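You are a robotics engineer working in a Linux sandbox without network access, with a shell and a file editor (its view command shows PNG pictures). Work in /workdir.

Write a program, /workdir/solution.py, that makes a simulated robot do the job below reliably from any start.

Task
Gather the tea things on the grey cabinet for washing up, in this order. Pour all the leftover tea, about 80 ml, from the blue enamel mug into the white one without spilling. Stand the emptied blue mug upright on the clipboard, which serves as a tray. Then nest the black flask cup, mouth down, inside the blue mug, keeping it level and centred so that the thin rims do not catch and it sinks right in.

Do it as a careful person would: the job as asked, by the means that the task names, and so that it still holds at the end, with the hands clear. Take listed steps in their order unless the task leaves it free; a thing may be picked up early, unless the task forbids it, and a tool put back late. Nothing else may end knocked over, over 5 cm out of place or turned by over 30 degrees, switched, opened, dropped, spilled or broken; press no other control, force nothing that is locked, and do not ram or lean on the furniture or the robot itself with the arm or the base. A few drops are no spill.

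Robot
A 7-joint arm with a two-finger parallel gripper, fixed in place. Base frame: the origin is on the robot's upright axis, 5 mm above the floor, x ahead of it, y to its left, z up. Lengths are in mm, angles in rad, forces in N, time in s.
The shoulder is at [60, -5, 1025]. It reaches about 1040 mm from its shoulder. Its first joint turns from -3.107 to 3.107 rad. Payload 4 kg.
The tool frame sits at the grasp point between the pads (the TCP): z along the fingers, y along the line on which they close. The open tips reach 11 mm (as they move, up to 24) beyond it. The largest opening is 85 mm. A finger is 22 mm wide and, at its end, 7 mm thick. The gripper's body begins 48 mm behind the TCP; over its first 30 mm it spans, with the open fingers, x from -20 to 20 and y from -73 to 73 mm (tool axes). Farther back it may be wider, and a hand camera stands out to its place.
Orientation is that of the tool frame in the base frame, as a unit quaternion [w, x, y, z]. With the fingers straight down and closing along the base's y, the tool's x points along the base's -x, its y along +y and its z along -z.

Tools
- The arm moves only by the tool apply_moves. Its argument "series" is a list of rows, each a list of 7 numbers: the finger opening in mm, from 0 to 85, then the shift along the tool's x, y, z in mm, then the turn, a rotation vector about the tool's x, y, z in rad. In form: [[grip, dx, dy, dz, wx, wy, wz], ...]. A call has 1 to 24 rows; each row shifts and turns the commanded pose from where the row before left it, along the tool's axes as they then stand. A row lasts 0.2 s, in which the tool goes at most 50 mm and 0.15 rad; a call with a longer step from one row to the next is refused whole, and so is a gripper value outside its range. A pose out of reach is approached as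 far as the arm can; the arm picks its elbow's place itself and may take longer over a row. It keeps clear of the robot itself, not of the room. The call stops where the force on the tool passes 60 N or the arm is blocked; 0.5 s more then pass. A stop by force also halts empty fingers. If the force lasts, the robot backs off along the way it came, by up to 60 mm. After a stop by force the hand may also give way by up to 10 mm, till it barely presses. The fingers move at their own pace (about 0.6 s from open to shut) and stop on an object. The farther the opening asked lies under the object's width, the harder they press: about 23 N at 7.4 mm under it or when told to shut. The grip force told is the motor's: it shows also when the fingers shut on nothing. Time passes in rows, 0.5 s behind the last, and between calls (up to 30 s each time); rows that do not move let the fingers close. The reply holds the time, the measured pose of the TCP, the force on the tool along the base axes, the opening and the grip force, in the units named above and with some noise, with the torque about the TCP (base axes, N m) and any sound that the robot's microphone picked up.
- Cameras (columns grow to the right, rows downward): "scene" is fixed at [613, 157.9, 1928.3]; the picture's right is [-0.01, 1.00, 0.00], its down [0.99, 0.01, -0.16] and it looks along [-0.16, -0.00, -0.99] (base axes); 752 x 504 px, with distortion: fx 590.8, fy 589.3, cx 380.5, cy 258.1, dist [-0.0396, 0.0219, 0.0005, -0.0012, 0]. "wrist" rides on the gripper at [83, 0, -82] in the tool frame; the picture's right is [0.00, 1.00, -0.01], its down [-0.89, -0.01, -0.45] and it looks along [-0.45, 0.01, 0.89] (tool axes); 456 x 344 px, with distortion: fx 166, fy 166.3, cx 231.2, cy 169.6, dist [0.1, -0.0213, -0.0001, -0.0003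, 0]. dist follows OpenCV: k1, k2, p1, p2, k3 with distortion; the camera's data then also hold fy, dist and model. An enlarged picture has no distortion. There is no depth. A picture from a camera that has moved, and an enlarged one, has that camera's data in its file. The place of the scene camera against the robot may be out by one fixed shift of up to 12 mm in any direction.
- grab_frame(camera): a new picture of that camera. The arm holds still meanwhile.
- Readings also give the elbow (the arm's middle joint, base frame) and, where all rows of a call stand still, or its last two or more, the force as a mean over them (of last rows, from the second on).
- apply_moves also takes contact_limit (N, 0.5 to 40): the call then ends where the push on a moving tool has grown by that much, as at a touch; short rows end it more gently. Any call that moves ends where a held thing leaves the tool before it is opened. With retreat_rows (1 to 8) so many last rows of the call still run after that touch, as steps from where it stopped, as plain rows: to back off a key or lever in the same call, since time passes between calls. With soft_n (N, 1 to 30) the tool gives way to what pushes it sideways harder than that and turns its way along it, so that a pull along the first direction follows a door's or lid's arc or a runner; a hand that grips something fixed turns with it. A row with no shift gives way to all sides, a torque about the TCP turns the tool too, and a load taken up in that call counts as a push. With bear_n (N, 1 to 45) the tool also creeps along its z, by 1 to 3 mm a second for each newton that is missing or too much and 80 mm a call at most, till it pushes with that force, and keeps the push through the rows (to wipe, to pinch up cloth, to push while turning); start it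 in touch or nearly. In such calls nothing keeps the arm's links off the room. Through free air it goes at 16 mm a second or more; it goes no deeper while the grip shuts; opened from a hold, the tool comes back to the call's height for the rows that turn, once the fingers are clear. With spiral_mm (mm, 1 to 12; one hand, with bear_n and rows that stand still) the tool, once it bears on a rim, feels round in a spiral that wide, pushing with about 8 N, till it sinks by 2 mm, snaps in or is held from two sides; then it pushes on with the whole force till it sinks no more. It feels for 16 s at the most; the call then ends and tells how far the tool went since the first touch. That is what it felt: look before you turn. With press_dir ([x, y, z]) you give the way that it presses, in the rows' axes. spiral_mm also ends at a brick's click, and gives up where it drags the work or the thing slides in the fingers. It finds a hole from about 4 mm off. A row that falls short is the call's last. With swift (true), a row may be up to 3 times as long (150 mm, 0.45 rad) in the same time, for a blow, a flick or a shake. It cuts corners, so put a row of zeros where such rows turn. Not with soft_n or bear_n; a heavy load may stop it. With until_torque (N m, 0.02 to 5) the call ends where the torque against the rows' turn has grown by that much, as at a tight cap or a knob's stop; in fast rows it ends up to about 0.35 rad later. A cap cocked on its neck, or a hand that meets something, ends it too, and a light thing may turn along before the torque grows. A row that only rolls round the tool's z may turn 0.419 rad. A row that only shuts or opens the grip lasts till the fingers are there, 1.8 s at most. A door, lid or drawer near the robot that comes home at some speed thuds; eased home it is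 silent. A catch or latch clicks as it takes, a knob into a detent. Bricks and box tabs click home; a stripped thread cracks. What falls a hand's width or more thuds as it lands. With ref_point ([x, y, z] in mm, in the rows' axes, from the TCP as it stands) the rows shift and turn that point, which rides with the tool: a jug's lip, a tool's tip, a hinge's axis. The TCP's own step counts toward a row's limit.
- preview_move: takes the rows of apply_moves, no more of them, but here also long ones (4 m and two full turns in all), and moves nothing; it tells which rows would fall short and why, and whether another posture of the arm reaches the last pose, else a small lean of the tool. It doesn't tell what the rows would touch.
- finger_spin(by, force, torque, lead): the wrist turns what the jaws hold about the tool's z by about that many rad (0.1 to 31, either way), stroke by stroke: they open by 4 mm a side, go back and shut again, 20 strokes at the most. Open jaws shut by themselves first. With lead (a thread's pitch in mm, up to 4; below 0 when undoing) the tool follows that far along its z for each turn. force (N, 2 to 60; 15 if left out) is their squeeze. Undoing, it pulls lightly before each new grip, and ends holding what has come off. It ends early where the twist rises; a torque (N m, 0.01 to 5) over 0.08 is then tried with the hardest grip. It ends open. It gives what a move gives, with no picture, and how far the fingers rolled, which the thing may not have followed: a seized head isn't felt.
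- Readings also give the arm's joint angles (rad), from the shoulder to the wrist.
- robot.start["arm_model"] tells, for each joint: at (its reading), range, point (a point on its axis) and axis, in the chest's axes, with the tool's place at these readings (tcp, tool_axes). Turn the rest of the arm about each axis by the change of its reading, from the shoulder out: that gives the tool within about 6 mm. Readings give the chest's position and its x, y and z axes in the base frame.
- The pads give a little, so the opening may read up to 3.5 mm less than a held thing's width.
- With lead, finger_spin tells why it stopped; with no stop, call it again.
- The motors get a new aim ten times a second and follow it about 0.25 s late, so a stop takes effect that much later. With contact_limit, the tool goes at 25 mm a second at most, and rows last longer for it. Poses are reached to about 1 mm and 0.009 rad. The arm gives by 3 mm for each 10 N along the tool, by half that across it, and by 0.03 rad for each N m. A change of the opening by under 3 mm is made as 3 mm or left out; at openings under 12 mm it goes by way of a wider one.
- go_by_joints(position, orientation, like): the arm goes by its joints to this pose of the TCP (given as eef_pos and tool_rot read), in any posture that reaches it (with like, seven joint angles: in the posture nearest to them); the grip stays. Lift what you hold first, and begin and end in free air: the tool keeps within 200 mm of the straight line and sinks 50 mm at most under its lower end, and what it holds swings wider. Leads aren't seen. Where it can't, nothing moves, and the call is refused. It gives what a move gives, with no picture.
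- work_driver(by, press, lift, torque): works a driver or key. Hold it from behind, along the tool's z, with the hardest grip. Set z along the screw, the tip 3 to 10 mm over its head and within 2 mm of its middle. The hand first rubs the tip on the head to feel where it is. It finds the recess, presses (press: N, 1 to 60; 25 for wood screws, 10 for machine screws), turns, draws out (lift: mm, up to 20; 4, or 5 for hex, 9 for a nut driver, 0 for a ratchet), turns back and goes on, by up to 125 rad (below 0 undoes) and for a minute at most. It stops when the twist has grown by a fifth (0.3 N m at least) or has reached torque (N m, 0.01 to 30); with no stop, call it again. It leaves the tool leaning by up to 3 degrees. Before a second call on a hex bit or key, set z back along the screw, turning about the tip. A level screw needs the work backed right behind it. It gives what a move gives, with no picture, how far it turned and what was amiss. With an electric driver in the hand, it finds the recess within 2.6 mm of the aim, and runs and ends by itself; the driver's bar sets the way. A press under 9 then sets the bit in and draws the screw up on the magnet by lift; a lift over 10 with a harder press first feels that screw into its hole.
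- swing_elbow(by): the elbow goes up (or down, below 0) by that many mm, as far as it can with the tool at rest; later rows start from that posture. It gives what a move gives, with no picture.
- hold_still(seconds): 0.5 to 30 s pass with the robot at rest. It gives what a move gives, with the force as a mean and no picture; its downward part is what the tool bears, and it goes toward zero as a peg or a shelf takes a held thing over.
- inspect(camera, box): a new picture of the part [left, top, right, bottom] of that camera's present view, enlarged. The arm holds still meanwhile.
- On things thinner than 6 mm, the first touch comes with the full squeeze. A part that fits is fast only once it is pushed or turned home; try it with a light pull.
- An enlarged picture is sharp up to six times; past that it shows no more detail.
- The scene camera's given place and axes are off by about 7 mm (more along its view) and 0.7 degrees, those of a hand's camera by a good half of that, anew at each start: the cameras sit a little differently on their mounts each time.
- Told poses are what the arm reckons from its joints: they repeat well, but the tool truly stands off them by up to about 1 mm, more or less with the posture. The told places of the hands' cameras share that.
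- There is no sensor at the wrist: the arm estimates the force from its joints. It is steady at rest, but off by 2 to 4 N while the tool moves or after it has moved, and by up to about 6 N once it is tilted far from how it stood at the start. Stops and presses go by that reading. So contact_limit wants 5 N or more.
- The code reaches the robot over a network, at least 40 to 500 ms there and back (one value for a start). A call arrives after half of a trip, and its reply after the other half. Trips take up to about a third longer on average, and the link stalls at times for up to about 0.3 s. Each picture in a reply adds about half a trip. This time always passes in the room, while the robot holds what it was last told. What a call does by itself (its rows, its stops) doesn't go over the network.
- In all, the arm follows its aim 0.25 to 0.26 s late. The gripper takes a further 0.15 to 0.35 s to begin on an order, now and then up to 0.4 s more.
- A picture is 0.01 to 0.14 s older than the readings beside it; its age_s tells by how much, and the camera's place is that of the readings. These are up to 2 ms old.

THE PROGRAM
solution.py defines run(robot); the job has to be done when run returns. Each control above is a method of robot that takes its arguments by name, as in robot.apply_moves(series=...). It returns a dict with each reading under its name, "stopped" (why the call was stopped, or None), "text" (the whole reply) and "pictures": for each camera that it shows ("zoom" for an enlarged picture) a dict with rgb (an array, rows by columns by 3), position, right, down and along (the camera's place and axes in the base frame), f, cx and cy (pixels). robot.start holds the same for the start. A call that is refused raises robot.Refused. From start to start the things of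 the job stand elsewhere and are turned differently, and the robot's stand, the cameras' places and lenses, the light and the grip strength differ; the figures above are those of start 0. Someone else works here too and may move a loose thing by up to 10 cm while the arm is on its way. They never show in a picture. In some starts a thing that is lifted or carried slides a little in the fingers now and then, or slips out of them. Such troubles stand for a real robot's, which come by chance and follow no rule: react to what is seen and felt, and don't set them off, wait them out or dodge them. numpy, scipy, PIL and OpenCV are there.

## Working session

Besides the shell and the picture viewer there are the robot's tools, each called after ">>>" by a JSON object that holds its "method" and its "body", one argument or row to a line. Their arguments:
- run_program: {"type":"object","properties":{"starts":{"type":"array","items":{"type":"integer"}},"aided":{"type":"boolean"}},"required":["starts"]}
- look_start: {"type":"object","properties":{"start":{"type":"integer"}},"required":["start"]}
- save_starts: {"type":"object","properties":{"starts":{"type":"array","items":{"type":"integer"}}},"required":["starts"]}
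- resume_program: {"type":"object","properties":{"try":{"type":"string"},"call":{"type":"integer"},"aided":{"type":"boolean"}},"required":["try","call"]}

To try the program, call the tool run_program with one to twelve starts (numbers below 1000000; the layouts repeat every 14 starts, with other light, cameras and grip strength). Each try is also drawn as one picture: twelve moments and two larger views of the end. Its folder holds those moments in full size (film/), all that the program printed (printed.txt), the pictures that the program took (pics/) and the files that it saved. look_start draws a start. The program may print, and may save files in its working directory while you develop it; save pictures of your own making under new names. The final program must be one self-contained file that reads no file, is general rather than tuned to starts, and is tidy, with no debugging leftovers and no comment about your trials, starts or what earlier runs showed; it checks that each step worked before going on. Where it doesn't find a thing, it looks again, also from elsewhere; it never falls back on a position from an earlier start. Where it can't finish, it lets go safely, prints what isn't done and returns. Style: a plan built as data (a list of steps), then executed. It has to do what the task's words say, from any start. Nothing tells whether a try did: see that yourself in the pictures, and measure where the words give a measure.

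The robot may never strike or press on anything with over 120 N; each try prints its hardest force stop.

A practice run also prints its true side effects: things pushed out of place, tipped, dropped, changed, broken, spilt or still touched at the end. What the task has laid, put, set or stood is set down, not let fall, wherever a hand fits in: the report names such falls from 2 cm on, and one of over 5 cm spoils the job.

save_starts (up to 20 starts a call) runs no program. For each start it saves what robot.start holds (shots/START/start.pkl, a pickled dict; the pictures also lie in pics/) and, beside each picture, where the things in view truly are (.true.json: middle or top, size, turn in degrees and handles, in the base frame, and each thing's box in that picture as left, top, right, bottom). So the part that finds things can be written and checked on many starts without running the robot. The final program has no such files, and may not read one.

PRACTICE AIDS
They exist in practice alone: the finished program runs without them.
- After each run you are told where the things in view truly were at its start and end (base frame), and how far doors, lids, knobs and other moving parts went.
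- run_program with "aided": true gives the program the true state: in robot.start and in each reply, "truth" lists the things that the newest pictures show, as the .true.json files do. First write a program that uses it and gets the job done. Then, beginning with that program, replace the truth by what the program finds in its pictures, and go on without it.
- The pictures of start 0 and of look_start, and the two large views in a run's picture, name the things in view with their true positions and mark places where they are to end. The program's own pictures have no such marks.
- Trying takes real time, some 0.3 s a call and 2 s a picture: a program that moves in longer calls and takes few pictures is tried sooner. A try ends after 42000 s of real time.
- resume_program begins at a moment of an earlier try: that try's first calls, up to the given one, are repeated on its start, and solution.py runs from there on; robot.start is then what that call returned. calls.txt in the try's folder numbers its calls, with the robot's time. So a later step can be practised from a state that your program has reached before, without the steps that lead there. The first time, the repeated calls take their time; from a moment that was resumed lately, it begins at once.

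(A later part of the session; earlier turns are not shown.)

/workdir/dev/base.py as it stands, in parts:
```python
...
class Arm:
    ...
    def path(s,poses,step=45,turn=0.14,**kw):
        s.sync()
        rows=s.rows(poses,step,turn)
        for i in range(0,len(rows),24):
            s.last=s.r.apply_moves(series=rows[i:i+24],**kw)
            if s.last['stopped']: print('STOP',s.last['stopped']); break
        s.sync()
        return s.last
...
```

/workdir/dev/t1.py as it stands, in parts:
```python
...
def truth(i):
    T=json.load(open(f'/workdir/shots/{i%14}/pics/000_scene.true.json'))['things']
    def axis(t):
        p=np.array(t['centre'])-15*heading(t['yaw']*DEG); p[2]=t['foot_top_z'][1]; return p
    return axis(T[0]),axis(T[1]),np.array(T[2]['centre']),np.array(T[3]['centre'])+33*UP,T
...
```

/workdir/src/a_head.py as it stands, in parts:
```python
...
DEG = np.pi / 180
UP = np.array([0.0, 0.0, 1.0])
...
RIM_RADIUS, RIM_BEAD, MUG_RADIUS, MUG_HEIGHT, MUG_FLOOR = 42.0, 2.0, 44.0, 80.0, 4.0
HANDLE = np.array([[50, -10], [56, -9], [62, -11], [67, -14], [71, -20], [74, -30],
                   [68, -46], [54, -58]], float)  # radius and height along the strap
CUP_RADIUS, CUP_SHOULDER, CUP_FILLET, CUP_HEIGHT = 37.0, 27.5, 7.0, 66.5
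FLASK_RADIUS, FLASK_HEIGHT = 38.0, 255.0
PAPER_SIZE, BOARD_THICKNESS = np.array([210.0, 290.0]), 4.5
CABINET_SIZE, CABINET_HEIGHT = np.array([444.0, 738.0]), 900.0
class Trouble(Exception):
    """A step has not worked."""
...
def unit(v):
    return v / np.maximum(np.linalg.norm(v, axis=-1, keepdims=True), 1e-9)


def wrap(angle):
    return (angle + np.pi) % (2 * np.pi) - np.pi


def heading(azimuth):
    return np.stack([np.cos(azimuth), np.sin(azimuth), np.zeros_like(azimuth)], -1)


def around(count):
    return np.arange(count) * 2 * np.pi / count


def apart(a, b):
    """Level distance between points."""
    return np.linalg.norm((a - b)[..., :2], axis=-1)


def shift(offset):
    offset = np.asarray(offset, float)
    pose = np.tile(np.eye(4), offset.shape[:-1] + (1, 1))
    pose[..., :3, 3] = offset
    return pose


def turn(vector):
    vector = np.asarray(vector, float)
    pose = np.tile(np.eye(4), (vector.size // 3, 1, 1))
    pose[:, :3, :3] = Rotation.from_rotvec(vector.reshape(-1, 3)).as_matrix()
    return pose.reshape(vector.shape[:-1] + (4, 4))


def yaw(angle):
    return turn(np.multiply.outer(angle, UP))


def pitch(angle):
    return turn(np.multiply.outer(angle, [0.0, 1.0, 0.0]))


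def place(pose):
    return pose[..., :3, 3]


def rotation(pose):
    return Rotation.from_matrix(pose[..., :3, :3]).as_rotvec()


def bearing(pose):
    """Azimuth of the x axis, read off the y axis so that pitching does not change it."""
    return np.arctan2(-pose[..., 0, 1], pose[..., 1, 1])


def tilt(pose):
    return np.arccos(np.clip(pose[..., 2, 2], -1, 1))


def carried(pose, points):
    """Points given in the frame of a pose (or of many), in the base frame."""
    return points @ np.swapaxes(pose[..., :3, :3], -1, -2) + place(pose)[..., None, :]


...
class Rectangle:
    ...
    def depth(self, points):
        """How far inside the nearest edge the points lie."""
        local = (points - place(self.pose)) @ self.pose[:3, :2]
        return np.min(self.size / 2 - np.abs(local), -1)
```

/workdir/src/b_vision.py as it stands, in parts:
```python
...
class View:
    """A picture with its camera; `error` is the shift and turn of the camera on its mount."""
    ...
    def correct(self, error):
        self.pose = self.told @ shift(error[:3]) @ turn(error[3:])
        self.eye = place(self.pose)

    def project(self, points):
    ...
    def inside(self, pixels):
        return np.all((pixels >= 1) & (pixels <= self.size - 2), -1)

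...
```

View /workdir/tmp/a.png

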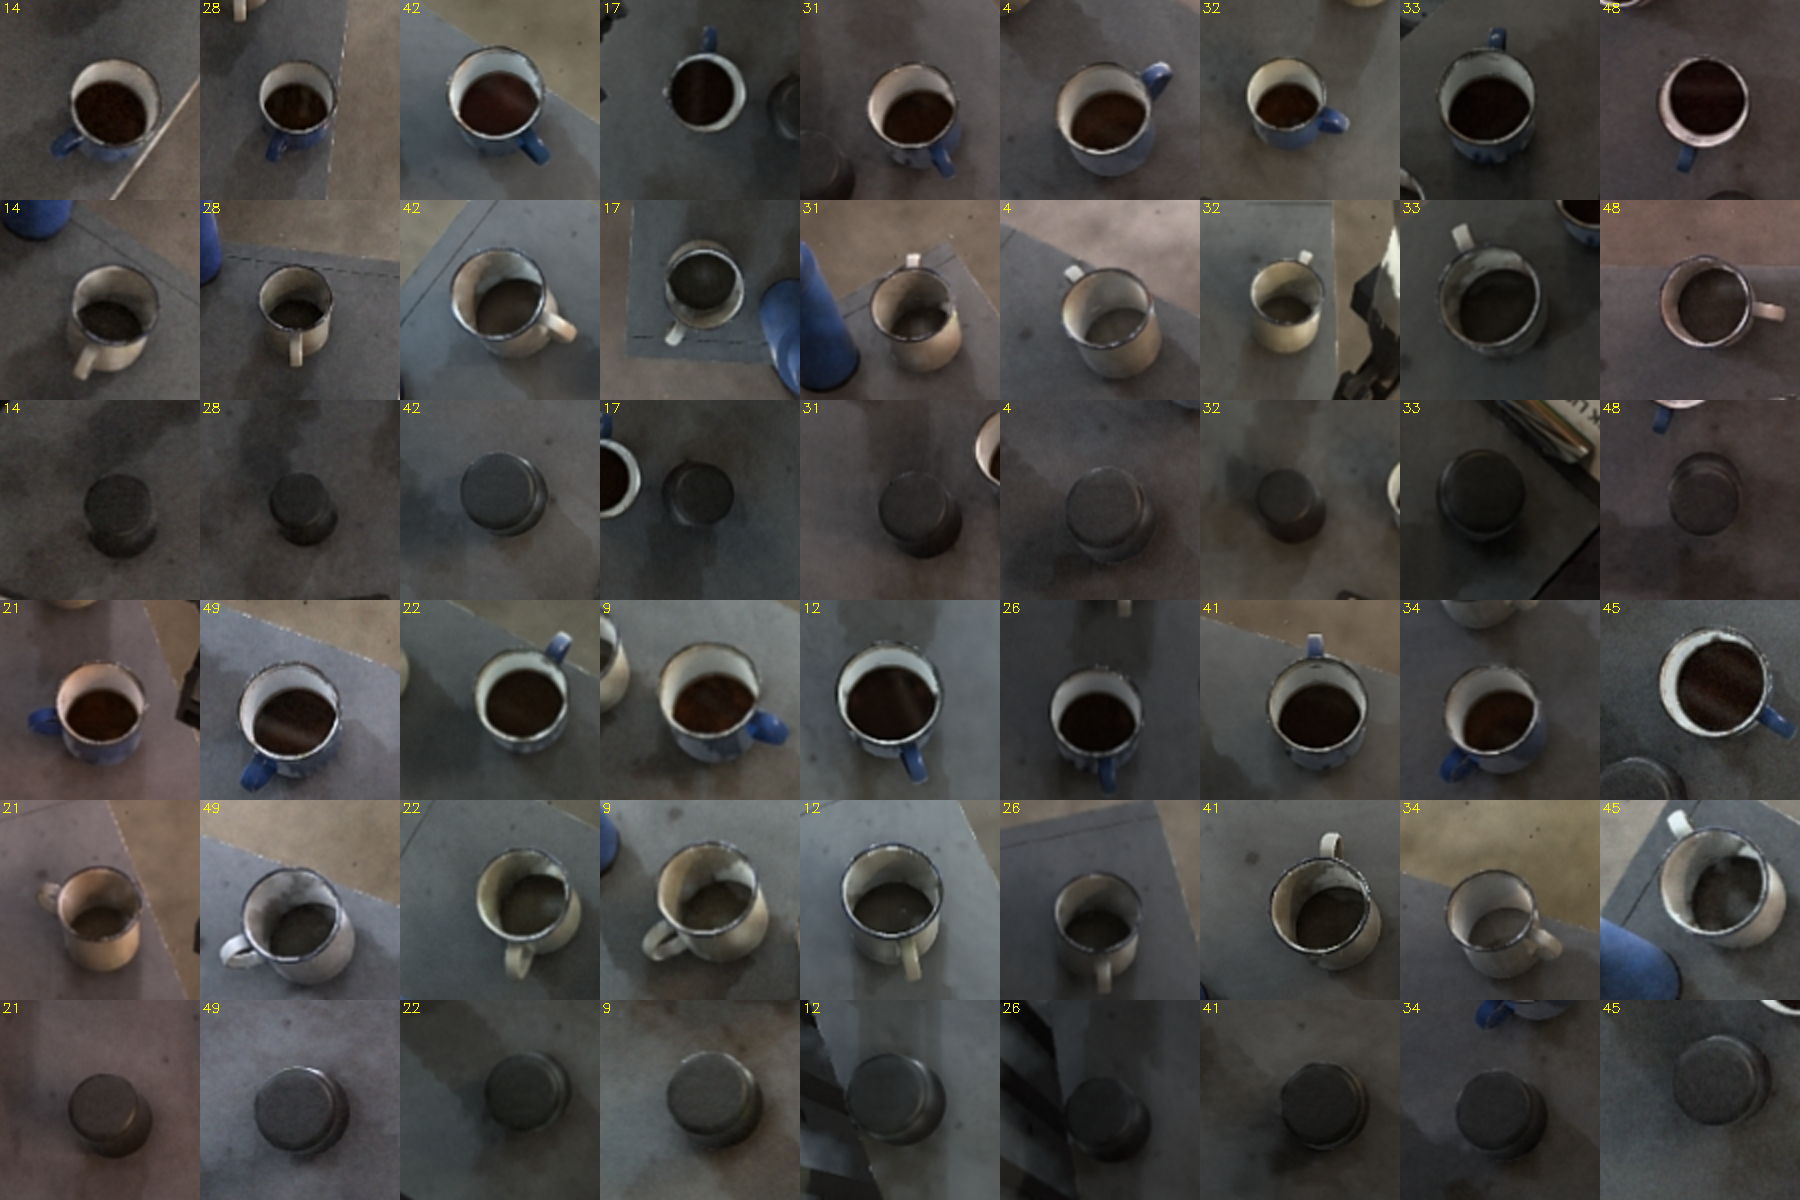

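```bash
cd /workdir && cat > src/c_arm.py <<'EOF'
# ---------------------------------------------------------------- the arm

DOWN = np.diag([1.0, -1.0, -1.0, 1.0])  # fingers down, hand camera toward +x
OPEN, AJAR, SHUT = 85.0, 36.0, 0.0

# Joint ranges for planning: elbow up, short of the stops, the mast and the singular postures.
JOINT_LOW = np.array([-1.9, -0.1, 0.15, -2.9, 0.1, -3.0])
JOINT_HIGH = np.array([1.5, 1.5, 2.5, 2.9, 2.03, 3.0])
JOINT_EASE = np.array([0.2, 0.3, 0.2, 0.3, 0.1, 0.25])
CLEARANCE = 25.0  # a gap that counts as ample


def hand_balls(opening):
    """Balls (x, y, z, radius) in the tool frame round the fingers, hand, cameras and wrist."""
    half = opening / 2
    finger = [[0, half + 4, 8, 13], [0, half + 8, -15, 15], [0, half + 18, -38, 18],
              [0, half / 3 + 42, -68, 22], [55, 24, -165, 32]]
    middle = [[0, 0, -90, 42], [0, 0, -140, 44], [0, 0, -195, 48], [0, 0, -250, 50],
              [0, 0, -310, 65], [88, 0, -94, 26], [58, 0, -105, 20]]
    return np.vstack([finger, np.multiply(finger, [1, -1, 1, 1]), middle])


def between(start, end, swing=None):
    """Poses along the straight way, turning about the upright by `swing`."""
    if swing is None:
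        swing = wrap(bearing(end) - bearing(start))
    rest = rotation(np.linalg.inv(yaw(swing) @ start) @ end)
    way = place(end) - place(start)
    count = int(max(np.linalg.norm(way) / 15, (abs(swing) + np.linalg.norm(rest)) / 0.07)) + 1
    part = np.arange(1, count + 1) / count
    poses = yaw(part * swing) @ start @ turn(part[:, None] * rest)
    poses[:, :3, 3] = place(start) + part[:, None] * way
    return poses


class Arm:
    """Moves and pictures in the base frame, and a model of the arm's posture."""

    def __init__(self, robot):
        self.robot, self.grip = robot, OPEN
        self.note(robot.start)
        model = robot.start["arm_model"]
        points = np.array(model["point"] + [model["tcp"]])
        self.links = np.linalg.norm(np.diff(points[[1, 3, 5, 7]], axis=0), axis=1)
        self.shoulder = np.add(robot.start["chest position"], [*points[0, :2], points[1, 2]])
        self.errors = {"scene": np.zeros(6), "wrist": np.zeros(6)}
        self.lenses = {name: View(robot.start["pictures"][name], self.errors[name])
                       for name in self.errors}
        self.mount = np.linalg.inv(self.pose) @ self.lenses["wrist"].told

    def note(self, reply):
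        self.pose = shift(reply["eef_pos"])
        self.pose[:3, :3] = Rotation.from_quat(np.roll(reply["tool_rot"], -1)).as_matrix()
        self.width, self.angles = reply["width"], reply["joint angles"]
        self.stopped = reply["stopped"]

    def posture(self, poses):
        """Joints 1, 2 and 4 to 7 with joint 3 at zero, and the places of elbow and wrist."""
        upper, fore, hand = self.links
        wrist = place(poses) - hand * poses[..., :3, 2]
        x, y, z = np.moveaxis(wrist - self.shoulder, -1, 0)
        stretch = (x * x + y * y + z * z - upper ** 2 - fore ** 2) / (2 * upper * fore)
        q1, q4 = np.arctan2(y, x), np.arccos(np.clip(stretch, -1, 1))
        q2 = (np.arctan2(np.hypot(x, y), z)
              - np.arctan2(fore * np.sin(q4), upper + fore * np.cos(q4)))
        rest = pitch(-q2 - q4) @ yaw(-q1) @ poses
        q5 = -np.arctan2(rest[..., 1, 2], rest[..., 0, 2])
        q7 = np.arctan2(rest[..., 2, 1], rest[..., 2, 0])
        elbow = self.shoulder + upper * (yaw(q1) @ pitch(q2))[..., :3, 2]
        return np.stack([q1, q2, q4, q5, tilt(rest), q7], -1), elbow, wrist

    def follow(self, poses, speed=200.0, rate=0.7, touch=None):
        """Go through the poses; with `touch` (N), stop at a contact and tell if there was one."""
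        keys = np.concatenate([self.pose[None], np.reshape(poses, (-1, 4, 4))])
        steps = np.linalg.inv(keys[:-1]) @ keys[1:]
        turns = rotation(steps)
        times = np.cumsum(np.r_[0, 1e-6 + np.maximum(np.linalg.norm(place(steps), axis=1) / speed,
                                                     np.linalg.norm(turns, axis=1) / rate)])
        ticks = np.linspace(0, times[-1], int(times[-1] / 0.2) + 2)
        along = np.interp(ticks, times, np.arange(len(keys)))
        index = np.minimum(along.astype(int), len(steps) - 1)
        part = (along - index)[:, None]
        aims = keys[index] @ shift(part * place(steps)[index]) @ turn(part * turns[index])
        moves = np.linalg.inv(aims[:-1]) @ aims[1:]
        rows = np.column_stack([np.full(len(moves), self.grip), place(moves), rotation(moves)])
        options = {"contact_limit": touch} if touch else {}
        for series in np.array_split(rows, -(-len(rows) // 24)):
            self.note(self.robot.apply_moves(series=series.tolist(), **options))
            if self.stopped:
                if touch and "force" in self.stopped:
                    return True
                raise Trouble(f"the arm {self.stopped}")
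        miss = np.linalg.inv(self.pose) @ keys[-1]
        if np.linalg.norm(place(miss)) > 10 or np.linalg.norm(rotation(miss)) > 0.06:
            raise Trouble("the arm fell short of its aim")
        return False

    def rise(self, height, **pace):
        return self.follow(shift(UP * height) @ self.pose, **pace)

    def fingers(self, opening):
        self.grip = opening
        self.note(self.robot.apply_moves(series=[[opening, 0, 0, 0, 0, 0, 0]]))

    def wait(self, seconds):
        self.note(self.robot.hold_still(seconds=seconds))

    def square_elbow(self, pose):
        """Go to a pose nearby in the posture that the model assumes."""
        self.note(self.robot.go_by_joints(
            position=place(pose).tolist(),
            orientation=np.roll(Rotation.from_matrix(pose[:3, :3]).as_quat(), 1).tolist(),
            like=np.insert(self.posture(pose)[0], 2, 0).tolist()))

    def look(self, camera):
        return View(self.robot.grab_frame(camera=camera)["pictures"][camera], self.errors[camera])

    def zoom(self, camera, point, radius):
        """An enlarged picture of the ball round a point."""
        lens = self.lenses[camera]
        if camera == "wrist":
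            lens.told = self.pose @ self.mount
        lens.correct(self.errors[camera])
        across = np.linalg.svd((point - lens.eye)[None])[2][1:]
        pixels = lens.project(point + radius * heading(around(12))[:, :2] @ across)
        if not lens.inside(pixels).any():
            raise Trouble(f"the {camera} camera does not see the place")
        pixels = pixels[pixels[:, 0] > -1e4]
        half = lens.size / 2 * np.clip(np.max(np.ptp(pixels, axis=0) / lens.size), 1 / 6, 0.95)
        middle = np.clip((pixels.min(0) + pixels.max(0)) / 2, half, lens.size - half)
        box = np.round(np.r_[middle - half, middle + half]).astype(int).tolist()
        reply = self.robot.inspect(camera=camera, box=box)
        return View(reply["pictures"]["zoom"], self.errors[camera])


# ---------------------------------------------------------------- finding ways

def mug_points(handle):
    """Points on a mug whose handle points to that azimuth."""
    heights = np.linspace(0, -MUG_HEIGHT, 9)
    radii = np.where(heights < 0, RIM_RADIUS + 1, MUG_RADIUS)
    wall = radii[:, None, None] * heading(around(16)) + heights[:, None, None] * UP
    return np.vstack([wall.reshape(-1, 3), HANDLE[:, :1] * heading(handle) + HANDLE[:, 1:] * UP])


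def cup_points():
    ring = CUP_RADIUS * heading(around(16))
    return np.vstack([ring, ring - UP * CUP_HEIGHT])


@dataclass
class Load:
    """A held thing: its pose in the tool frame and points on it in its own frame."""
    name: str
    pose: np.ndarray
    points: np.ndarray

    def tool(self, poses):
        """The tool poses that bring the thing to these poses."""
        return poses @ np.linalg.inv(self.pose)


class Workspace:
    """Where the things stand, and ways between them."""

    def __init__(self, arm):
        self.arm = arm
        self.things = {}  # poses by name
        self.top = CABINET_HEIGHT
        self.cabinet = self.paper = self.load = None

    def posts(self, without):
        """The standing things as upright cylinders: middle of the upper end, radius."""
        for name, pose in self.things.items():
            if name in without:
                continue
            if name.endswith("mug"):
                yield place(pose), MUG_RADIUS
                yield place(pose @ shift([59, 0, -8])), 16.0
            else:
                yield place(pose), CUP_RADIUS if name == "cup" else FLASK_RADIUS + 12

    def ease(self, poses, opening, load=None, near=()):
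        """Per pose: 1 with ample room for joints, hand and load, 0 with none, less if amiss.

        The load and the fingers are meant to come close to the things named in `near`.
        """
        angles, elbow, wrist = self.arm.posture(poses)
        joints = np.min(np.minimum(angles - JOINT_LOW, JOINT_HIGH - angles) / JOINT_EASE, -1)
        balls = hand_balls(opening)
        if load:
            points = carried(load.pose, load.points)
            balls = np.vstack([balls, np.column_stack([points, np.zeros(len(points))])])
        forearm = np.stack([wrist + part * (elbow - wrist) for part in (0.25, 0.5, 0.75)], -2)
        centres = np.concatenate([carried(poses, balls[:, :3]), forearm], -2)
        radii, behind = np.r_[balls[:, 3], [52] * 3], np.r_[balls[:, 3] > 19, [True] * 3]
        across = self.cabinet.pose[:3, 0]
        across = across * np.sign(across @ place(self.cabinet.pose))
        gaps = self.cabinet.size[0] / 2 + 45 - (centres - place(self.cabinet.pose)) @ across
        held = [load.name] if load else []
        for without, counted in ((held, behind), (held + list(near), ~behind)):
            for top, radius in self.posts(without):
                out, over = apart(centres, top) - radius, centres[..., 2] - top[2]
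                gap = np.where((out > 0) & (over > 0), np.hypot(out, over), np.maximum(out, over))
                gaps = np.where(counted, np.minimum(gaps, gap), gaps)
        return np.minimum(1, np.minimum(joints, np.min(gaps - radii, -1) / CLEARANCE))

    def way(self, start, end, opening, load=None, near=()):
        """The best of the straight, raised and bent ways between tool poses, and its ease."""
        frame = load.pose if load else DOWN
        first, last = start @ frame, end @ frame
        at_ends = self.ease(np.stack([start, end]), opening, load, near)
        short = wrap(bearing(last) - bearing(first))
        aside = np.cross(UP, unit((place(last) - place(first)) * [1, 1, 0]))
        best, best_ease = None, -np.inf
        for lift, bend, swing in product((None, 0, 40, 85, 140), (0, 70, -70, 150, -150),
                                         (short, short - np.copysign(2 * np.pi, short))):
            a, b = first.copy(), last.copy()
            if lift is not None:
                a[2, 3] = b[2, 3] = max(a[2, 3], b[2, 3]) + lift
            middle = between(a, b, swing)
            bow = np.sin(np.pi * np.arange(1, len(middle) + 1) / len(middle))
            middle = shift(bend * bow[:, None] * aside) @ middle
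            poses = np.concatenate([between(first, a), middle, between(b, last)])
            poses = poses @ np.linalg.inv(frame)
            if np.abs(np.diff(self.arm.posture(poses)[0], axis=0)).max() > 1:
                continue
            ease = self.ease(poses, opening, load, near).min()
            if ease > at_ends.min() - 0.1:
                return poses, min(at_ends[1], max(ease, 0.1))
            if ease > best_ease + 0.1:
                best, best_ease = poses, ease
        return best, best_ease

    def choose(self, options, near=(), costs=0.0):
        """Of runs of tool poses, the one that is best to reach and do: its index, the way to it."""
        arm = self.arm
        opening = arm.width if self.load else arm.grip
        ease = self.ease(options, opening, self.load, near).min(-1)
        travel = np.abs(arm.posture(options[:, 0])[0] - arm.posture(arm.pose)[0]).sum(-1)
        price = costs + 0.03 * travel
        best, best_worth = None, -np.inf
        for index in np.argsort(price - ease)[:12]:
            if ease[index] <= 0 or ease[index] - price[index] < best_worth + 0.1:
                continue
            poses, way_ease = self.way(arm.pose, options[index, 0], opening, self.load, near)
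            worth = min(way_ease, ease[index]) - price[index]
            if way_ease > 0 and worth > best_worth:
                best, best_worth = (index, poses), worth
        if best is None:
            raise Trouble("there is no clear way within reach")
        return best


EOF
cat > src/d_pour.py <<'EOF'
# ---------------------------------------------------------------- grips and the pour

CARRY_HEIGHT = 28.0  # of a carried mug's foot over the cabinet
HOVER = 60.0  # of the tool over a thing that it looks at
CUP_GRIP = 5.5  # of the tool over the cup, so that only its top 10 mm lie between the pads
TILTS = np.arange(0, 116, 5) * DEG
BRINK = 9  # index of the last tilt at which no tea runs yet


def hover_poses(point, height, azimuths):
    return shift(point + UP * height) @ yaw(azimuths) @ DOWN


def wall_grip(side, lean):
    """The tool in the frame of a mug that is to pour toward x.

    The pads pinch the wall a quarter turn from the lip. The hand leans back, so that it stays
    high when the mug is tipped past level.
    """
    return shift([0, side * (RIM_RADIUS - 5), -11]) @ pitch(-lean) @ DOWN


def pour_poses(space, load, azimuths):
    """For each azimuth, the held mug's poses at TILTS, its lip as low over the other as fits."""
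    back = np.interp(TILTS / DEG, [0, 20, 45, 60, 115], [75, 52, 19, 15, 12])
    lips = shift(np.outer(back, [-1, 0, 0])) @ pitch(TILTS) @ shift([-RIM_RADIUS, 0, 0])
    poses = (shift(place(space.things["white mug"])) @ yaw(azimuths))[:, None] @ lips
    points = carried(poses, load.points)
    margin = np.interp(TILTS / DEG, [30, 60], [12, 7])[:, None]
    floor = space.top + CARRY_HEIGHT
    for top, radius in space.posts(without=(load.name, "flask")):
        out = np.maximum(apart(points, top) - radius - margin / 2, 0)
        floor = np.maximum(floor, top[2] + margin - 2.5 * out)
    return shift(np.max(floor - points[..., 2], -1)[..., None] * UP) @ poses


def pour_costs(space, poses):
    """Low pours that begin near the mug's place and over the cabinet cost least."""
    begin = place(poses[:, 0])
    height = poses[..., 2, 3] - poses[..., 2, 3].min(0)
    return (height[:, BRINK + 3:].max(-1) / 50 + height[:, 0] / 400
            + apart(begin, place(space.things["blue mug"])) / 2000
            + np.clip(30 - space.cabinet.depth(begin), 0, 60) / 300)


def choose_mug_grip(space):
    """The tool poses toward the blue mug for the grip that allows the best pour."""
    mug, azimuths, trials = space.things["blue mug"], around(36), []
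    for side, lean in product((-1, 1), np.array([40, 30, 20]) * DEG):
        grip = wall_grip(side, lean)
        for handle in side * np.arange(-75, -226, -15) * DEG:
            load = Load("blue mug", np.linalg.inv(grip), mug_points(handle))
            reach = mug @ yaw(-handle) @ grip @ shift(np.outer([-75, -50, -25, 0], UP))
            lifted = shift(UP * CARRY_HEIGHT) @ reach[-1]
            pick = min(space.ease(reach, AJAR, near=["blue mug"]).min(),
                       space.ease(lifted, AJAR, load) + 0.5)
            if pick <= 0:
                continue
            poses = pour_poses(space, load, azimuths)
            ease = np.minimum(pick, space.ease(load.tool(poses[:, ::2]), 10, load,
                                               ["white mug"]).min(-1))
            price = (pour_costs(space, poses) + 0.6 * (40 * DEG - lean)
                     + 0.04 * np.abs(wrap(azimuths - bearing(mug) + handle)))
            trials += [(ease[i], price[i], reach, lifted, load, load.tool(poses[i, 0]))
                       for i in np.flatnonzero(ease > 0)]
    best, best_worth = None, -np.inf
    for ease, price, reach, lifted, load, begin in sorted(trials, key=lambda t: t[1] - t[0])[:40]:
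        if ease - price < best_worth + 0.05:
            break
        way, way_ease = space.way(lifted, begin, 10, load)
        if way_ease > 0:
            worth = min(ease, way_ease + 0.5) - price - (way[:, 2, 3].max() - begin[2, 3]) / 400
            if worth > best_worth:
                best, best_worth = (reach, load), worth
    if best is None:
        raise Trouble("no grip on the blue mug allows a pour")
    choose_mug_grip.worth=best_worth
    return best


EOF
cat > dev/t4.py <<'EOF'
from t1 import *
exec(open('/workdir/src/c_arm.py').read()+open('/workdir/src/d_pour.py').read())
FL=[(846,63),(957,44),(788,122),(710,-20),(795,155),(794,250),(803,202),(881,79),(797,90),(770,25),(675,-505),(821,102),(668,-460),(815,148)]
CAB=[(550,232,49),(620,195,44),(538,210,47),(510,222,45),(555,270,47),(527,320,51),(550,254,49),(572,191,47),(580,214,48),(557,265,50),(523,-203,6),(515,195,42),(514,-188,5),(557,303,52)]
class Fake:
    def __init__(s,i): s.start=pickle.load(open(f'/workdir/shots/{i}/start.pkl','rb'))
def world(i):
    arm=Arm(Fake(i)); sp=Workspace(arm); B,W,K,C,T=truth(i)
    sp.top=B[2]-80
    sp.things={'blue mug':shift(B)@yaw(T[0]['yaw']*DEG),'white mug':shift(W)@yaw(T[1]['yaw']*DEG),'cup':shift(C),'flask':shift([*FL[i%14],sp.top+255])}
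    c=CAB[i%14]; sp.cabinet=Rectangle(shift([c[0],c[1],sp.top])@yaw(c[2]*DEG),CABINET_SIZE)
    sp.paper=Rectangle(shift([K[0],K[1],sp.top+4.5])@yaw(T[2]['yaw']*DEG),PAPER_SIZE)
    return arm,sp
def trial(arm,sp,v=True):
    t=time.time(); out=[]
    def go(opts,**k):
        i,w=sp.choose(opts,**k); e=sp.ease(opts[i],arm.width,sp.load,k.get('near',())).min(); we=sp.ease(w,arm.width,sp.load).min()
        arm.pose=opts[i,0]; out.append('%.1f/%.1f(%d,%d)'%(e,we,len(w),w[:,2,3].max()-max(w[0,2,3],w[-1,2,3]))); return i
    go(hover_poses(place(sp.things['blue mug']),HOVER,around(24))[:,None])
    reach,load=choose_mug_grip(sp); arm.grip=arm.width=AJAR
    go(reach[None],near=['blue mug'])
    sp.load=load; arm.width=10; arm.pose=shift(UP*CARRY_HEIGHT)@reach[-1]
    P=pour_poses(sp,load,around(36)); i=go(load.tool(P),near=['white mug'],costs=pour_costs(sp,P))
    out.append('worth %.2f pick %d pour %d lean %d side %d'%(choose_mug_grip.worth,bearing(reach[-1]@load.pose)/DEG,i*10,round(180-tilt(reach[0])/DEG),np.sign(np.linalg.inv(load.pose)[1,3])))
    out.append(str((place(P[i]@shift([42,0,0]))[[0,9,12,14,16,18,23],2]-sp.top-80).round()))
    go(load.tool(shift(place(sp.paper.pose)+np.outer([105,80],UP))@yaw(around(36))[:,None]))
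    sp.load=None; arm.grip=arm.width=OPEN; sp.things['blue mug']=shift(place(sp.paper.pose)+UP*80); arm.pose=arm.pose@shift(UP*-60)
    go(hover_poses(place(sp.things['cup']),0,around(24))[:,None]@shift(np.outer([-60,-5,-110],UP)),near=['cup'])
    sp.load=Load('cup',DOWN@shift(-UP*5),cup_points()); arm.pose=shift(UP*-25)@arm.pose
    go(hover_poses(place(sp.things['blue mug']),0,around(24))[:,None]@shift([[-70,0,-90],[0,0,-90],[0,0,-16]]),near=['blue mug'])
    return ' '.join(out)+' t%.1f'%(time.time()-t)
if __name__=='__main__':
  for i in range(14):
    try: print(i,trial(*world(i)))
    except Trouble as e: print(i,'TROUBLE',e)
EOF
OMP_NUM_THREADS=1 python3 dev/t4.py
```

```text
0 1.0/0.4(19,0) 0.8/1.0(24,0) 0.9/0.1(16,0) worth 0.53 pick -103 pour 270 lean 40 side -1 [32. 38. 24. 18. 13.  9.  9.] 1.0/0.9(27,0) 1.0/-0.9(22,0) 1.0/-0.5(24,0) t2.4
1 TROUBLE there is no clear way within reach
2 0.6/0.6(16,0) 0.8/0.6(27,0) 0.6/-0.5(23,0) worth 0.49 pick 105 pour 110 lean 40 side 1 [32. 38. 24. 18. 13.  9.  9.] 1.0/0.3(34,0) 1.0/1.0(18,0) 1.0/0.5(16,0) t2.7
3 1.0/0.6(27,0) 0.8/1.0(69,0) 0.2/1.0(12,0) worth 0.13 pick -93 pour 270 lean 40 side -1 [32. 38. 24. 18. 13.  9.  9.] 1.0/1.0(31,0) 1.0/0.8(27,0) 1.0/-0.0(26,0) t2.0
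4 TROUBLE there is no clear way within reach
5 TROUBLE there is no clear way within reach
6 TROUBLE there is no clear way within reach
7 1.0/0.7(29,0) 1.0/1.0(61,0) 1.0/1.0(12,0) worth 0.83 pick -82 pour 260 lean 30 side -1 [32. 38. 24. 18. 13.  9.  9.] 1.0/1.0(27,0) 1.0/1.0(22,0) 1.0/-0.3(23,0) t1.7
8 TROUBLE there is no clear way within reach
9 0.9/0.5(20,0) 0.8/0.9(62,0) 0.9/-1.5(32,0) worth 0.36 pick -18 pour 100 lean 40 side 1 [32. 38. 24. 18. 13.  9.  9.] 1.0/1.0(45,70) 1.0/1.0(16,0) 1.0/0.4(15,0) t2.4
10 TROUBLE there is no clear way within reach
11 1.0/1.0(16,0) 0.8/1.0(77,0) 0.6/0.5(12,0) worth 0.49 pick -94 pour 270 lean 40 side -1 [53. 38. 24. 18. 13.  9.  9.] 1.0/0.6(33,26) 1.0/0.3(24,0) 1.0/-0.4(26,0) t1.6
12 TROUBLE there is no clear way within reach
13 TROUBLE there is no clear way within reach
```

```bash
cd /workdir && python3 - <<'EOF'
s=open('src/c_arm.py').read()
s=s.replace("def way(self, start, end, opening, load=None, near=()):","def way(self, start, end, opening, load=None):")
s=s.replace("""        at_ends = self.ease(np.stack([start, end]), opening, load, near)
""","""        at_start, at_end = self.ease(np.stack([start, end]), opening, load)
        leeway = max(0, 0.3 - at_start)  # to get out of a tight spot
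""")
s=s.replace("""            ease = self.ease(poses, opening, load, near).min()
            if ease > at_ends.min() - 0.1:
                return poses, min(at_ends[1], max(ease, 0.1))
""","""            fading = np.clip(1.4 - np.arange(len(poses)) / 5, 0, 1)
            ease = np.min(self.ease(poses, opening, load) + leeway * fading)
            if ease > max(0, min(at_start + leeway, at_end) - 0.15):
                return poses, at_end
""")
s=s.replace("opening, self.load, near)\n            worth","opening, self.load)\n            worth")
open('src/c_arm.py','w').write(s)
s=open('dev/t4.py').read()
s=s.replace("t=time.time(); out=[]","t=time.time(); out=trial.out=[]").replace("print(i,'TROUBLE',e)","print(i,'TROUBLE',e,trial.out)")
s=s.replace("arm.pose=arm.pose@shift(UP*-60)","arm.pose=shift(UP*10)@arm.pose@shift(UP*-60)")
s=s.replace("sp.load=Load('cup',DOWN@shift(-UP*5),cup_points()); arm.pose=shift(UP*-25)@arm.pose","sp.load=Load('cup',DOWN@shift(-UP*5),cup_points()); arm.pose=shift(UP*-25)@arm.pose; arm.width=70")
open('dev/t4.py','w').write(s)
EOF
OMP_NUM_THREADS=1 python3 dev/t4.py
```

```text
0 1.0/0.4(19,0) 0.8/1.0(24,0) 0.9/0.2(20,29) worth 0.53 pick -103 pour 270 lean 40 side -1 [32. 38. 24. 18. 13.  9.  9.] 1.0/0.9(27,0) 1.0/-1.2(22,0) 1.0/0.7(27,0) t2.4
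1 TROUBLE there is no clear way within reach ['1.0/1.0(21,0)', '1.0/1.0(70,0)', '0.1/0.4(10,0)', 'worth 0.15 pick -90 pour 270 lean 30 side -1', '[70. 38. 24. 18. 13.  9.  9.]', '1.0/0.4(26,0)']
2 0.6/0.6(16,0) 0.8/0.6(27,0) 0.6/1.0(23,0) worth 0.49 pick 105 pour 110 lean 40 side 1 [32. 38. 24. 18. 13.  9.  9.] 1.0/0.3(34,0) 1.0/1.0(18,0) 1.0/0.7(19,0) t2.5
3 1.0/0.6(27,0) 0.8/1.0(69,0) 0.2/1.0(12,0) worth 0.13 pick -93 pour 270 lean 40 side -1 [32. 38. 24. 18. 13.  9.  9.] 1.0/1.0(31,0) 1.0/0.6(27,0) 1.0/0.6(26,0) t1.9
4 TROUBLE there is no clear way within reach ['1.0/0.4(18,0)', '1.0/1.0(22,0)', '1.0/1.0(57,0)', 'worth 0.74 pick 130 pour 270 lean 30 side -1', '[32. 38. 24. 18. 13.  9.  9.]', '1.0/1.0(26,0)']
5 TROUBLE there is no clear way within reach ['1.0/0.4(27,0)', '1.0/1.0(21,0)', '1.0/1.0(9,0)', 'worth 0.84 pick -75 pour 280 lean 30 side 1', '[32. 38. 24. 18. 13.  9.  9.]', '1.0/1.0(20,0)']
6 TROUBLE there is no clear way within reach ['1.0/0.4(20,0)', '1.0/1.0(73,0)', '1.0/1.0(5,0)', 'worth 0.87 pick -88 pour 260 lean 30 side -1', '[32. 38. 24. 18. 13.  9.  9.]', '1.0/1.0(21,0)']
7 1.0/0.5(29,0) 1.0/1.0(61,0) 1.0/1.0(12,0) worth 0.83 pick -82 pour 260 lean 30 side -1 [32. 38. 24. 18. 13.  9.  9.] 1.0/1.0(27,0) 1.0/1.0(22,0) 1.0/0.7(27,0) t1.7
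8 TROUBLE there is no clear way within reach ['1.0/0.6(30,0)', '1.0/1.0(22,0)', '1.0/1.0(18,0)', 'worth 0.76 pick 88 pour 90 lean 30 side 1', '[32. 38. 24. 18. 13.  9.  9.]', '1.0/1.0(48,70)']
9 1.0/0.5(20,0) 0.8/0.9(58,0) 0.9/0.9(42,74) worth 0.36 pick -18 pour 100 lean 40 side 1 [32. 38. 24. 18. 13.  9.  9.] 1.0/1.0(45,70) 1.0/1.0(16,0) 1.0/0.7(18,0) t2.5
10 TROUBLE there is no clear way within reach ['1.0/-0.4(24,0)', '1.0/1.0(77,0)', '1.0/1.0(12,0)', 'worth 0.82 pick -147 pour 220 lean 30 side -1', '[32. 38. 24. 18. 13.  9.  9.]', '1.0/1.0(27,0)']
11 1.0/1.0(16,0) 0.8/1.0(77,0) 0.6/0.5(12,0) worth 0.49 pick -94 pour 270 lean 40 side -1 [53. 38. 24. 18. 13.  9.  9.] 1.0/0.6(33,26) 1.0/0.0(24,0) 1.0/0.7(30,0) t1.5
12 TROUBLE there is no clear way within reach ['1.0/0.7(27,0)', '1.0/1.0(10,0)', '1.0/1.0(10,0)', 'worth 0.84 pick -133 pour 220 lean 30 side -1', '[32. 38. 24. 18. 13.  9.  9.]', '1.0/1.0(24,0)']
13 TROUBLE there is no clear way within reach ['1.0/0.6(28,0)', '1.0/1.0(18,0)', '1.0/0.7(20,0)', 'worth 0.75 pick 103 pour 110 lean 30 side 1', '[35. 38. 24. 18. 13.  9.  9.]', '1.0/0.1(42,26)']
```

```bash
cd /workdir/dev && cat > /workdir/tmp/d.py <<'EOF'
import sys; sys.path.insert(0,'/workdir/dev')
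from t4 import *
for i in (1,4,5,6,12):
    arm,sp=world(i)
    o=hover_poses(place(sp.things['cup']),0,around(8))[:,None]@shift(np.outer([-60,-5,-110],UP))
    print(i,arm.links,np.linalg.norm(arm.posture(o)[2][0]-arm.shoulder,axis=-1)); print(sp.ease(o,85,near=['cup']).T); print(arm.posture(o)[0][2])
EOF
python3 /workdir/tmp/d.py
```

```text
1 [420.8 314.4 309.5] [776.98 756.59 798.36]
[[-0.75 -0.75 -0.75 -0.75 -0.75 -0.75 -0.75 -0.75]
 [-0.75 -0.75 -0.75 -0.75 -0.75 -0.75 -0.75 -0.75]
 [-0.75 -0.75 -0.75 -0.75 -0.75 -0.75 -0.75 -0.75]]
[[ 0.24  1.16  0.   -0.    1.98  1.33]
 [ 0.24  1.22  0.   -0.    1.92  1.33]
 [ 0.24  1.1   0.   -0.    2.04  1.33]]
4 [420.71 314.44 309.5 ] [711.85 689.86 734.84]
[[ 1.    1.    1.    1.    1.    0.28  1.    1.  ]
 [ 1.    1.    1.    1.    1.    0.28  1.    1.  ]
 [-0.45 -0.45 -0.45 -0.45 -0.45 -0.45 -0.45 -0.45]]
[[ 0.57  0.91  0.51 -0.    1.72  1.  ]
 [ 0.57  0.89  0.71 -0.    1.54  1.  ]
 [ 0.57  1.04  0.06 -0.    2.05  1.  ]]
5 [420.75 314.41 309.5 ] [780.98 761.44 801.62]
[[-0.75 -0.75 -0.75 -0.75 -0.75 -0.75 -0.75 -0.75]
 [-0.75 -0.75 -0.75 -0.75 -0.75 -0.75 -0.75 -0.75]
 [-0.75 -0.75 -0.75 -0.75 -0.75 -0.75 -0.75 -0.75]]
[[ 0.55  1.17  0.   -0.    1.97  1.02]
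 [ 0.55  1.24  0.   -0.    1.9   1.02]
 [ 0.55  1.12  0.   -0.    2.02  1.02]]
6 [420.72 314.46 309.5 ] [710.2  687.99 733.39]
[[ 1.    1.    1.    1.    1.    0.73  1.    1.  ]
 [ 0.51  1.    1.    0.9   0.51  0.73  1.    0.9 ]
 [-0.05 -0.05 -0.05 -0.05 -0.05 -0.05 -0.05 -0.05]]
[[ 0.46  0.89  0.53 -0.    1.72  1.11]
 [ 0.46  0.88  0.73 -0.    1.53  1.11]
 [ 0.46  1.    0.14 -0.    2.    1.11]]
12 [420.73 314.45 309.5 ] [744.34 723.81 765.97]
[[-1.03 -0.75 -0.75 -0.75 -0.75 -0.75 -0.75 -0.75]
 [-1.03 -0.22  0.39  0.92  0.86  0.92  0.39  0.09]
 [-1.03 -0.75 -0.75 -0.75 -0.75 -0.75 -0.75 -0.75]]
[[-0.36  1.15  0.   -0.    1.99  1.93]
 [-0.36  1.07  0.36 -0.    1.71  1.93]
 [-0.36  1.09  0.   -0.    2.05  1.93]]
```

```bash
cd /workdir && python3 - <<'EOF'
s=open('src/d_pour.py').read()
a=s.index('def hover_poses'); b=s.index('def wall_grip')
s=s[:a]+'''def hover_poses(point, leans, distance=HOVER):
    """Tool poses all round a point that aim at it, each as a run of one pose."""
    return np.concatenate([shift(point) @ yaw(around(24)) @ pitch(-lean * DEG) @ DOWN
                           @ shift(-distance * UP) for lean in leans])[:, None]


def cup_grip(lean):
    """The tool in the cup's frame; the pads cover only the top of it, so that it can go deep."""
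    corner = np.array([-PAD_HALF_WIDTH, 0, PAD_REACH])  # the pads' lowest point
    behind = np.interp(lean, [0, 20 * DEG], [PAD_HALF_WIDTH, 7])
    return shift([-behind, 0, -CUP_BITE]) @ pitch(-lean) @ DOWN @ shift(-corner)


'''+s[b:]
s=s.replace("CUP_GRIP = 5.5  # of the tool over the cup, so that only its top 10 mm lie between the pads\n","PAD_HALF_WIDTH, PAD_REACH = 11.0, 16.0  # the reach beyond the TCP is that at the cup's width\nCUP_BITE = 10.0\n")
open('src/d_pour.py','w').write(s)
s=open('dev/t4.py').read()
s=s.replace("go(hover_poses(place(sp.things['blue mug']),HOVER,around(24))[:,None])","go(hover_poses(place(sp.things['blue mug']),(0,15,30)))")
a=s.index("    go(hover_poses(place(sp.things['cup'])"); b=s.index("    return ' '.join")
s=s[:a]+'''    leans=np.repeat([0,8,14,20,30],24)*DEG
    G=np.stack([sp.things['cup']@yaw(a)@cup_grip(l) for l,a in zip(leans,np.tile(around(24),5))])
    i=go(shift(np.outer([45,20,0],UP))@G[:,None],near=['cup'],costs=leans); out.append('cuplean %d'%round(leans[i]/DEG))
    sp.load=Load('cup',np.linalg.inv(cup_grip(leans[i])),cup_points()); arm.pose=shift(UP*-17)@arm.pose; arm.width=70
    go(sp.load.tool((sp.things['blue mug']@yaw(around(24)))[:,None]@shift([[-70,0,85],[0,0,85],[0,0,10]])),near=['blue mug'])
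'''+s[b:]
s=s.replace("    go(load.tool(shift(place(sp.paper","    if v: print(np.column_stack([arm.posture(load.tool(P[i]))[0],sp.ease(load.tool(P[i]),10,load,['white mug'])])[::3])\n    go(load.tool(shift(place(sp.paper")
s=s.replace("trial(*world(i))","trial(*world(i),i in (1,3))")
open('dev/t4.py','w').write(s)
EOF
OMP_NUM_THREADS=1 python3 dev/t4.py
```

```text
0 1.0/0.4(19,0) 0.8/1.0(24,0) 0.9/0.2(20,29) worth 0.53 pick -103 pour 270 lean 40 side -1 [32. 38. 24. 18. 13.  9.  9.] 1.0/0.9(27,0) 1.0/-1.2(22,0) cuplean 0 1.0/0.7(28,0) t2.8
[[ 0.37  1.04  0.3   0.53  1.95 -1.78  0.4 ]
 [ 0.24  0.91  0.52  0.26  1.77 -1.76  0.41]
 [ 0.08  0.84  0.64 -0.    1.66 -1.65  0.93]
 [-0.09  0.85  0.61 -0.26  1.71 -1.52  1.  ]
 [-0.22  0.89  0.64 -0.52  1.72 -1.4   1.  ]
 [-0.33  0.97  0.64 -0.75  1.78 -1.31  1.  ]
 [-0.41  1.08  0.61 -0.97  1.86 -1.25  1.  ]
 [-0.47  1.2   0.56 -1.19  1.96 -1.23  0.71]]
1 1.0/1.0(21,0) 1.0/1.0(70,0) 0.1/0.4(10,0) worth 0.15 pick -90 pour 270 lean 30 side -1 [70. 38. 24. 18. 13.  9.  9.] 1.0/0.4(26,0) 1.0/-2.2(26,0) cuplean 14 1.0/0.6(26,0) t1.3
2 1.0/1.0(16,0) 0.8/0.9(24,0) 0.6/1.0(23,0) worth 0.49 pick 105 pour 110 lean 40 side 1 [32. 38. 24. 18. 13.  9.  9.] 1.0/0.3(34,0) 1.0/1.0(18,0) cuplean 0 1.0/0.7(19,0) t3.1
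[[ 0.44  0.7   1.19  0.62  1.59 -2.11  1.  ]
 [ 0.3   0.59  1.23  0.42  1.47 -1.95  0.64]
 [ 0.12  0.52  1.22  0.18  1.42 -1.72  0.35]
 [-0.08  0.51  1.18 -0.09  1.47 -1.48  0.19]
 [-0.25  0.55  1.18 -0.34  1.51 -1.28  0.23]
 [-0.39  0.64  1.15 -0.56  1.61 -1.13  0.23]
 [-0.5   0.75  1.12 -0.75  1.73 -1.01  0.23]
 [-0.58  0.88  1.08 -0.92  1.88 -0.94  0.23]]
3 1.0/0.6(27,0) 0.8/1.0(69,0) 0.2/1.0(12,0) worth 0.13 pick -93 pour 270 lean 40 side -1 [32. 38. 24. 18. 13.  9.  9.] 1.0/1.0(31,0) 1.0/0.6(27,0) cuplean 0 1.0/0.6(26,0) t2.4
4 1.0/0.4(18,0) 1.0/1.0(22,0) 1.0/1.0(57,0) worth 0.74 pick 130 pour 270 lean 30 side -1 [32. 38. 24. 18. 13.  9.  9.] 1.0/1.0(26,0) 1.0/1.0(25,0) cuplean 0 1.0/0.6(44,0) t3.1
5 1.0/0.4(27,0) 1.0/1.0(21,0) 1.0/1.0(9,0) worth 0.84 pick -75 pour 280 lean 30 side 1 [32. 38. 24. 18. 13.  9.  9.] 1.0/1.0(20,0) 1.0/1.0(20,0) cuplean 14 1.0/0.6(21,0) t2.6
6 1.0/0.4(20,0) 1.0/1.0(73,0) 1.0/1.0(5,0) worth 0.87 pick -88 pour 260 lean 30 side -1 [32. 38. 24. 18. 13.  9.  9.] 1.0/1.0(21,0) 1.0/1.0(23,0) cuplean 0 1.0/0.6(44,0) t1.6
7 1.0/0.5(29,0) 1.0/1.0(61,0) 1.0/1.0(12,0) worth 0.83 pick -82 pour 260 lean 30 side -1 [32. 38. 24. 18. 13.  9.  9.] 1.0/1.0(27,0) 1.0/1.0(22,0) cuplean 0 1.0/0.7(28,0) t2.1
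8 1.0/0.6(30,0) 1.0/1.0(22,0) 1.0/1.0(18,0) worth 0.76 pick 88 pour 90 lean 30 side 1 [32. 38. 24. 18. 13.  9.  9.] 1.0/1.0(48,70) 1.0/1.0(19,0) cuplean 8 1.0/0.6(14,0) t2.6
9 1.0/0.5(21,0) 0.8/0.9(54,0) 0.9/0.9(42,74) worth 0.36 pick -18 pour 100 lean 40 side 1 [32. 38. 24. 18. 13.  9.  9.] 1.0/1.0(45,70) 1.0/1.0(16,0) cuplean 0 1.0/0.7(19,0) t3.0
10 1.0/-0.4(24,0) 1.0/1.0(77,0) 1.0/1.0(12,0) worth 0.82 pick -147 pour 220 lean 30 side -1 [32. 38. 24. 18. 13.  9.  9.] 1.0/1.0(27,0) 1.0/1.0(28,0) cuplean 8 1.0/0.7(36,0) t1.9
11 1.0/1.0(16,0) 0.8/1.0(77,0) 0.6/0.5(12,0) worth 0.49 pick -94 pour 270 lean 40 side -1 [53. 38. 24. 18. 13.  9.  9.] 1.0/0.6(33,26) 1.0/0.0(24,0) cuplean 0 1.0/0.7(31,0) t1.6
12 1.0/0.7(27,0) 1.0/1.0(10,0) 1.0/1.0(10,0) worth 0.84 pick -133 pour 220 lean 30 side -1 [32. 38. 24. 18. 13.  9.  9.] 1.0/1.0(24,0) 0.9/0.9(24,0) cuplean 14 1.0/0.7(30,0) t2.2
13 1.0/0.6(28,0) 1.0/1.0(18,0) 1.0/0.7(20,0) worth 0.75 pick 103 pour 110 lean 30 side 1 [35. 38. 24. 18. 13.  9.  9.] 1.0/0.1(42,26) 1.0/-0.8(16,0) cuplean 0 1.0/0.6(14,0) t3.6
```

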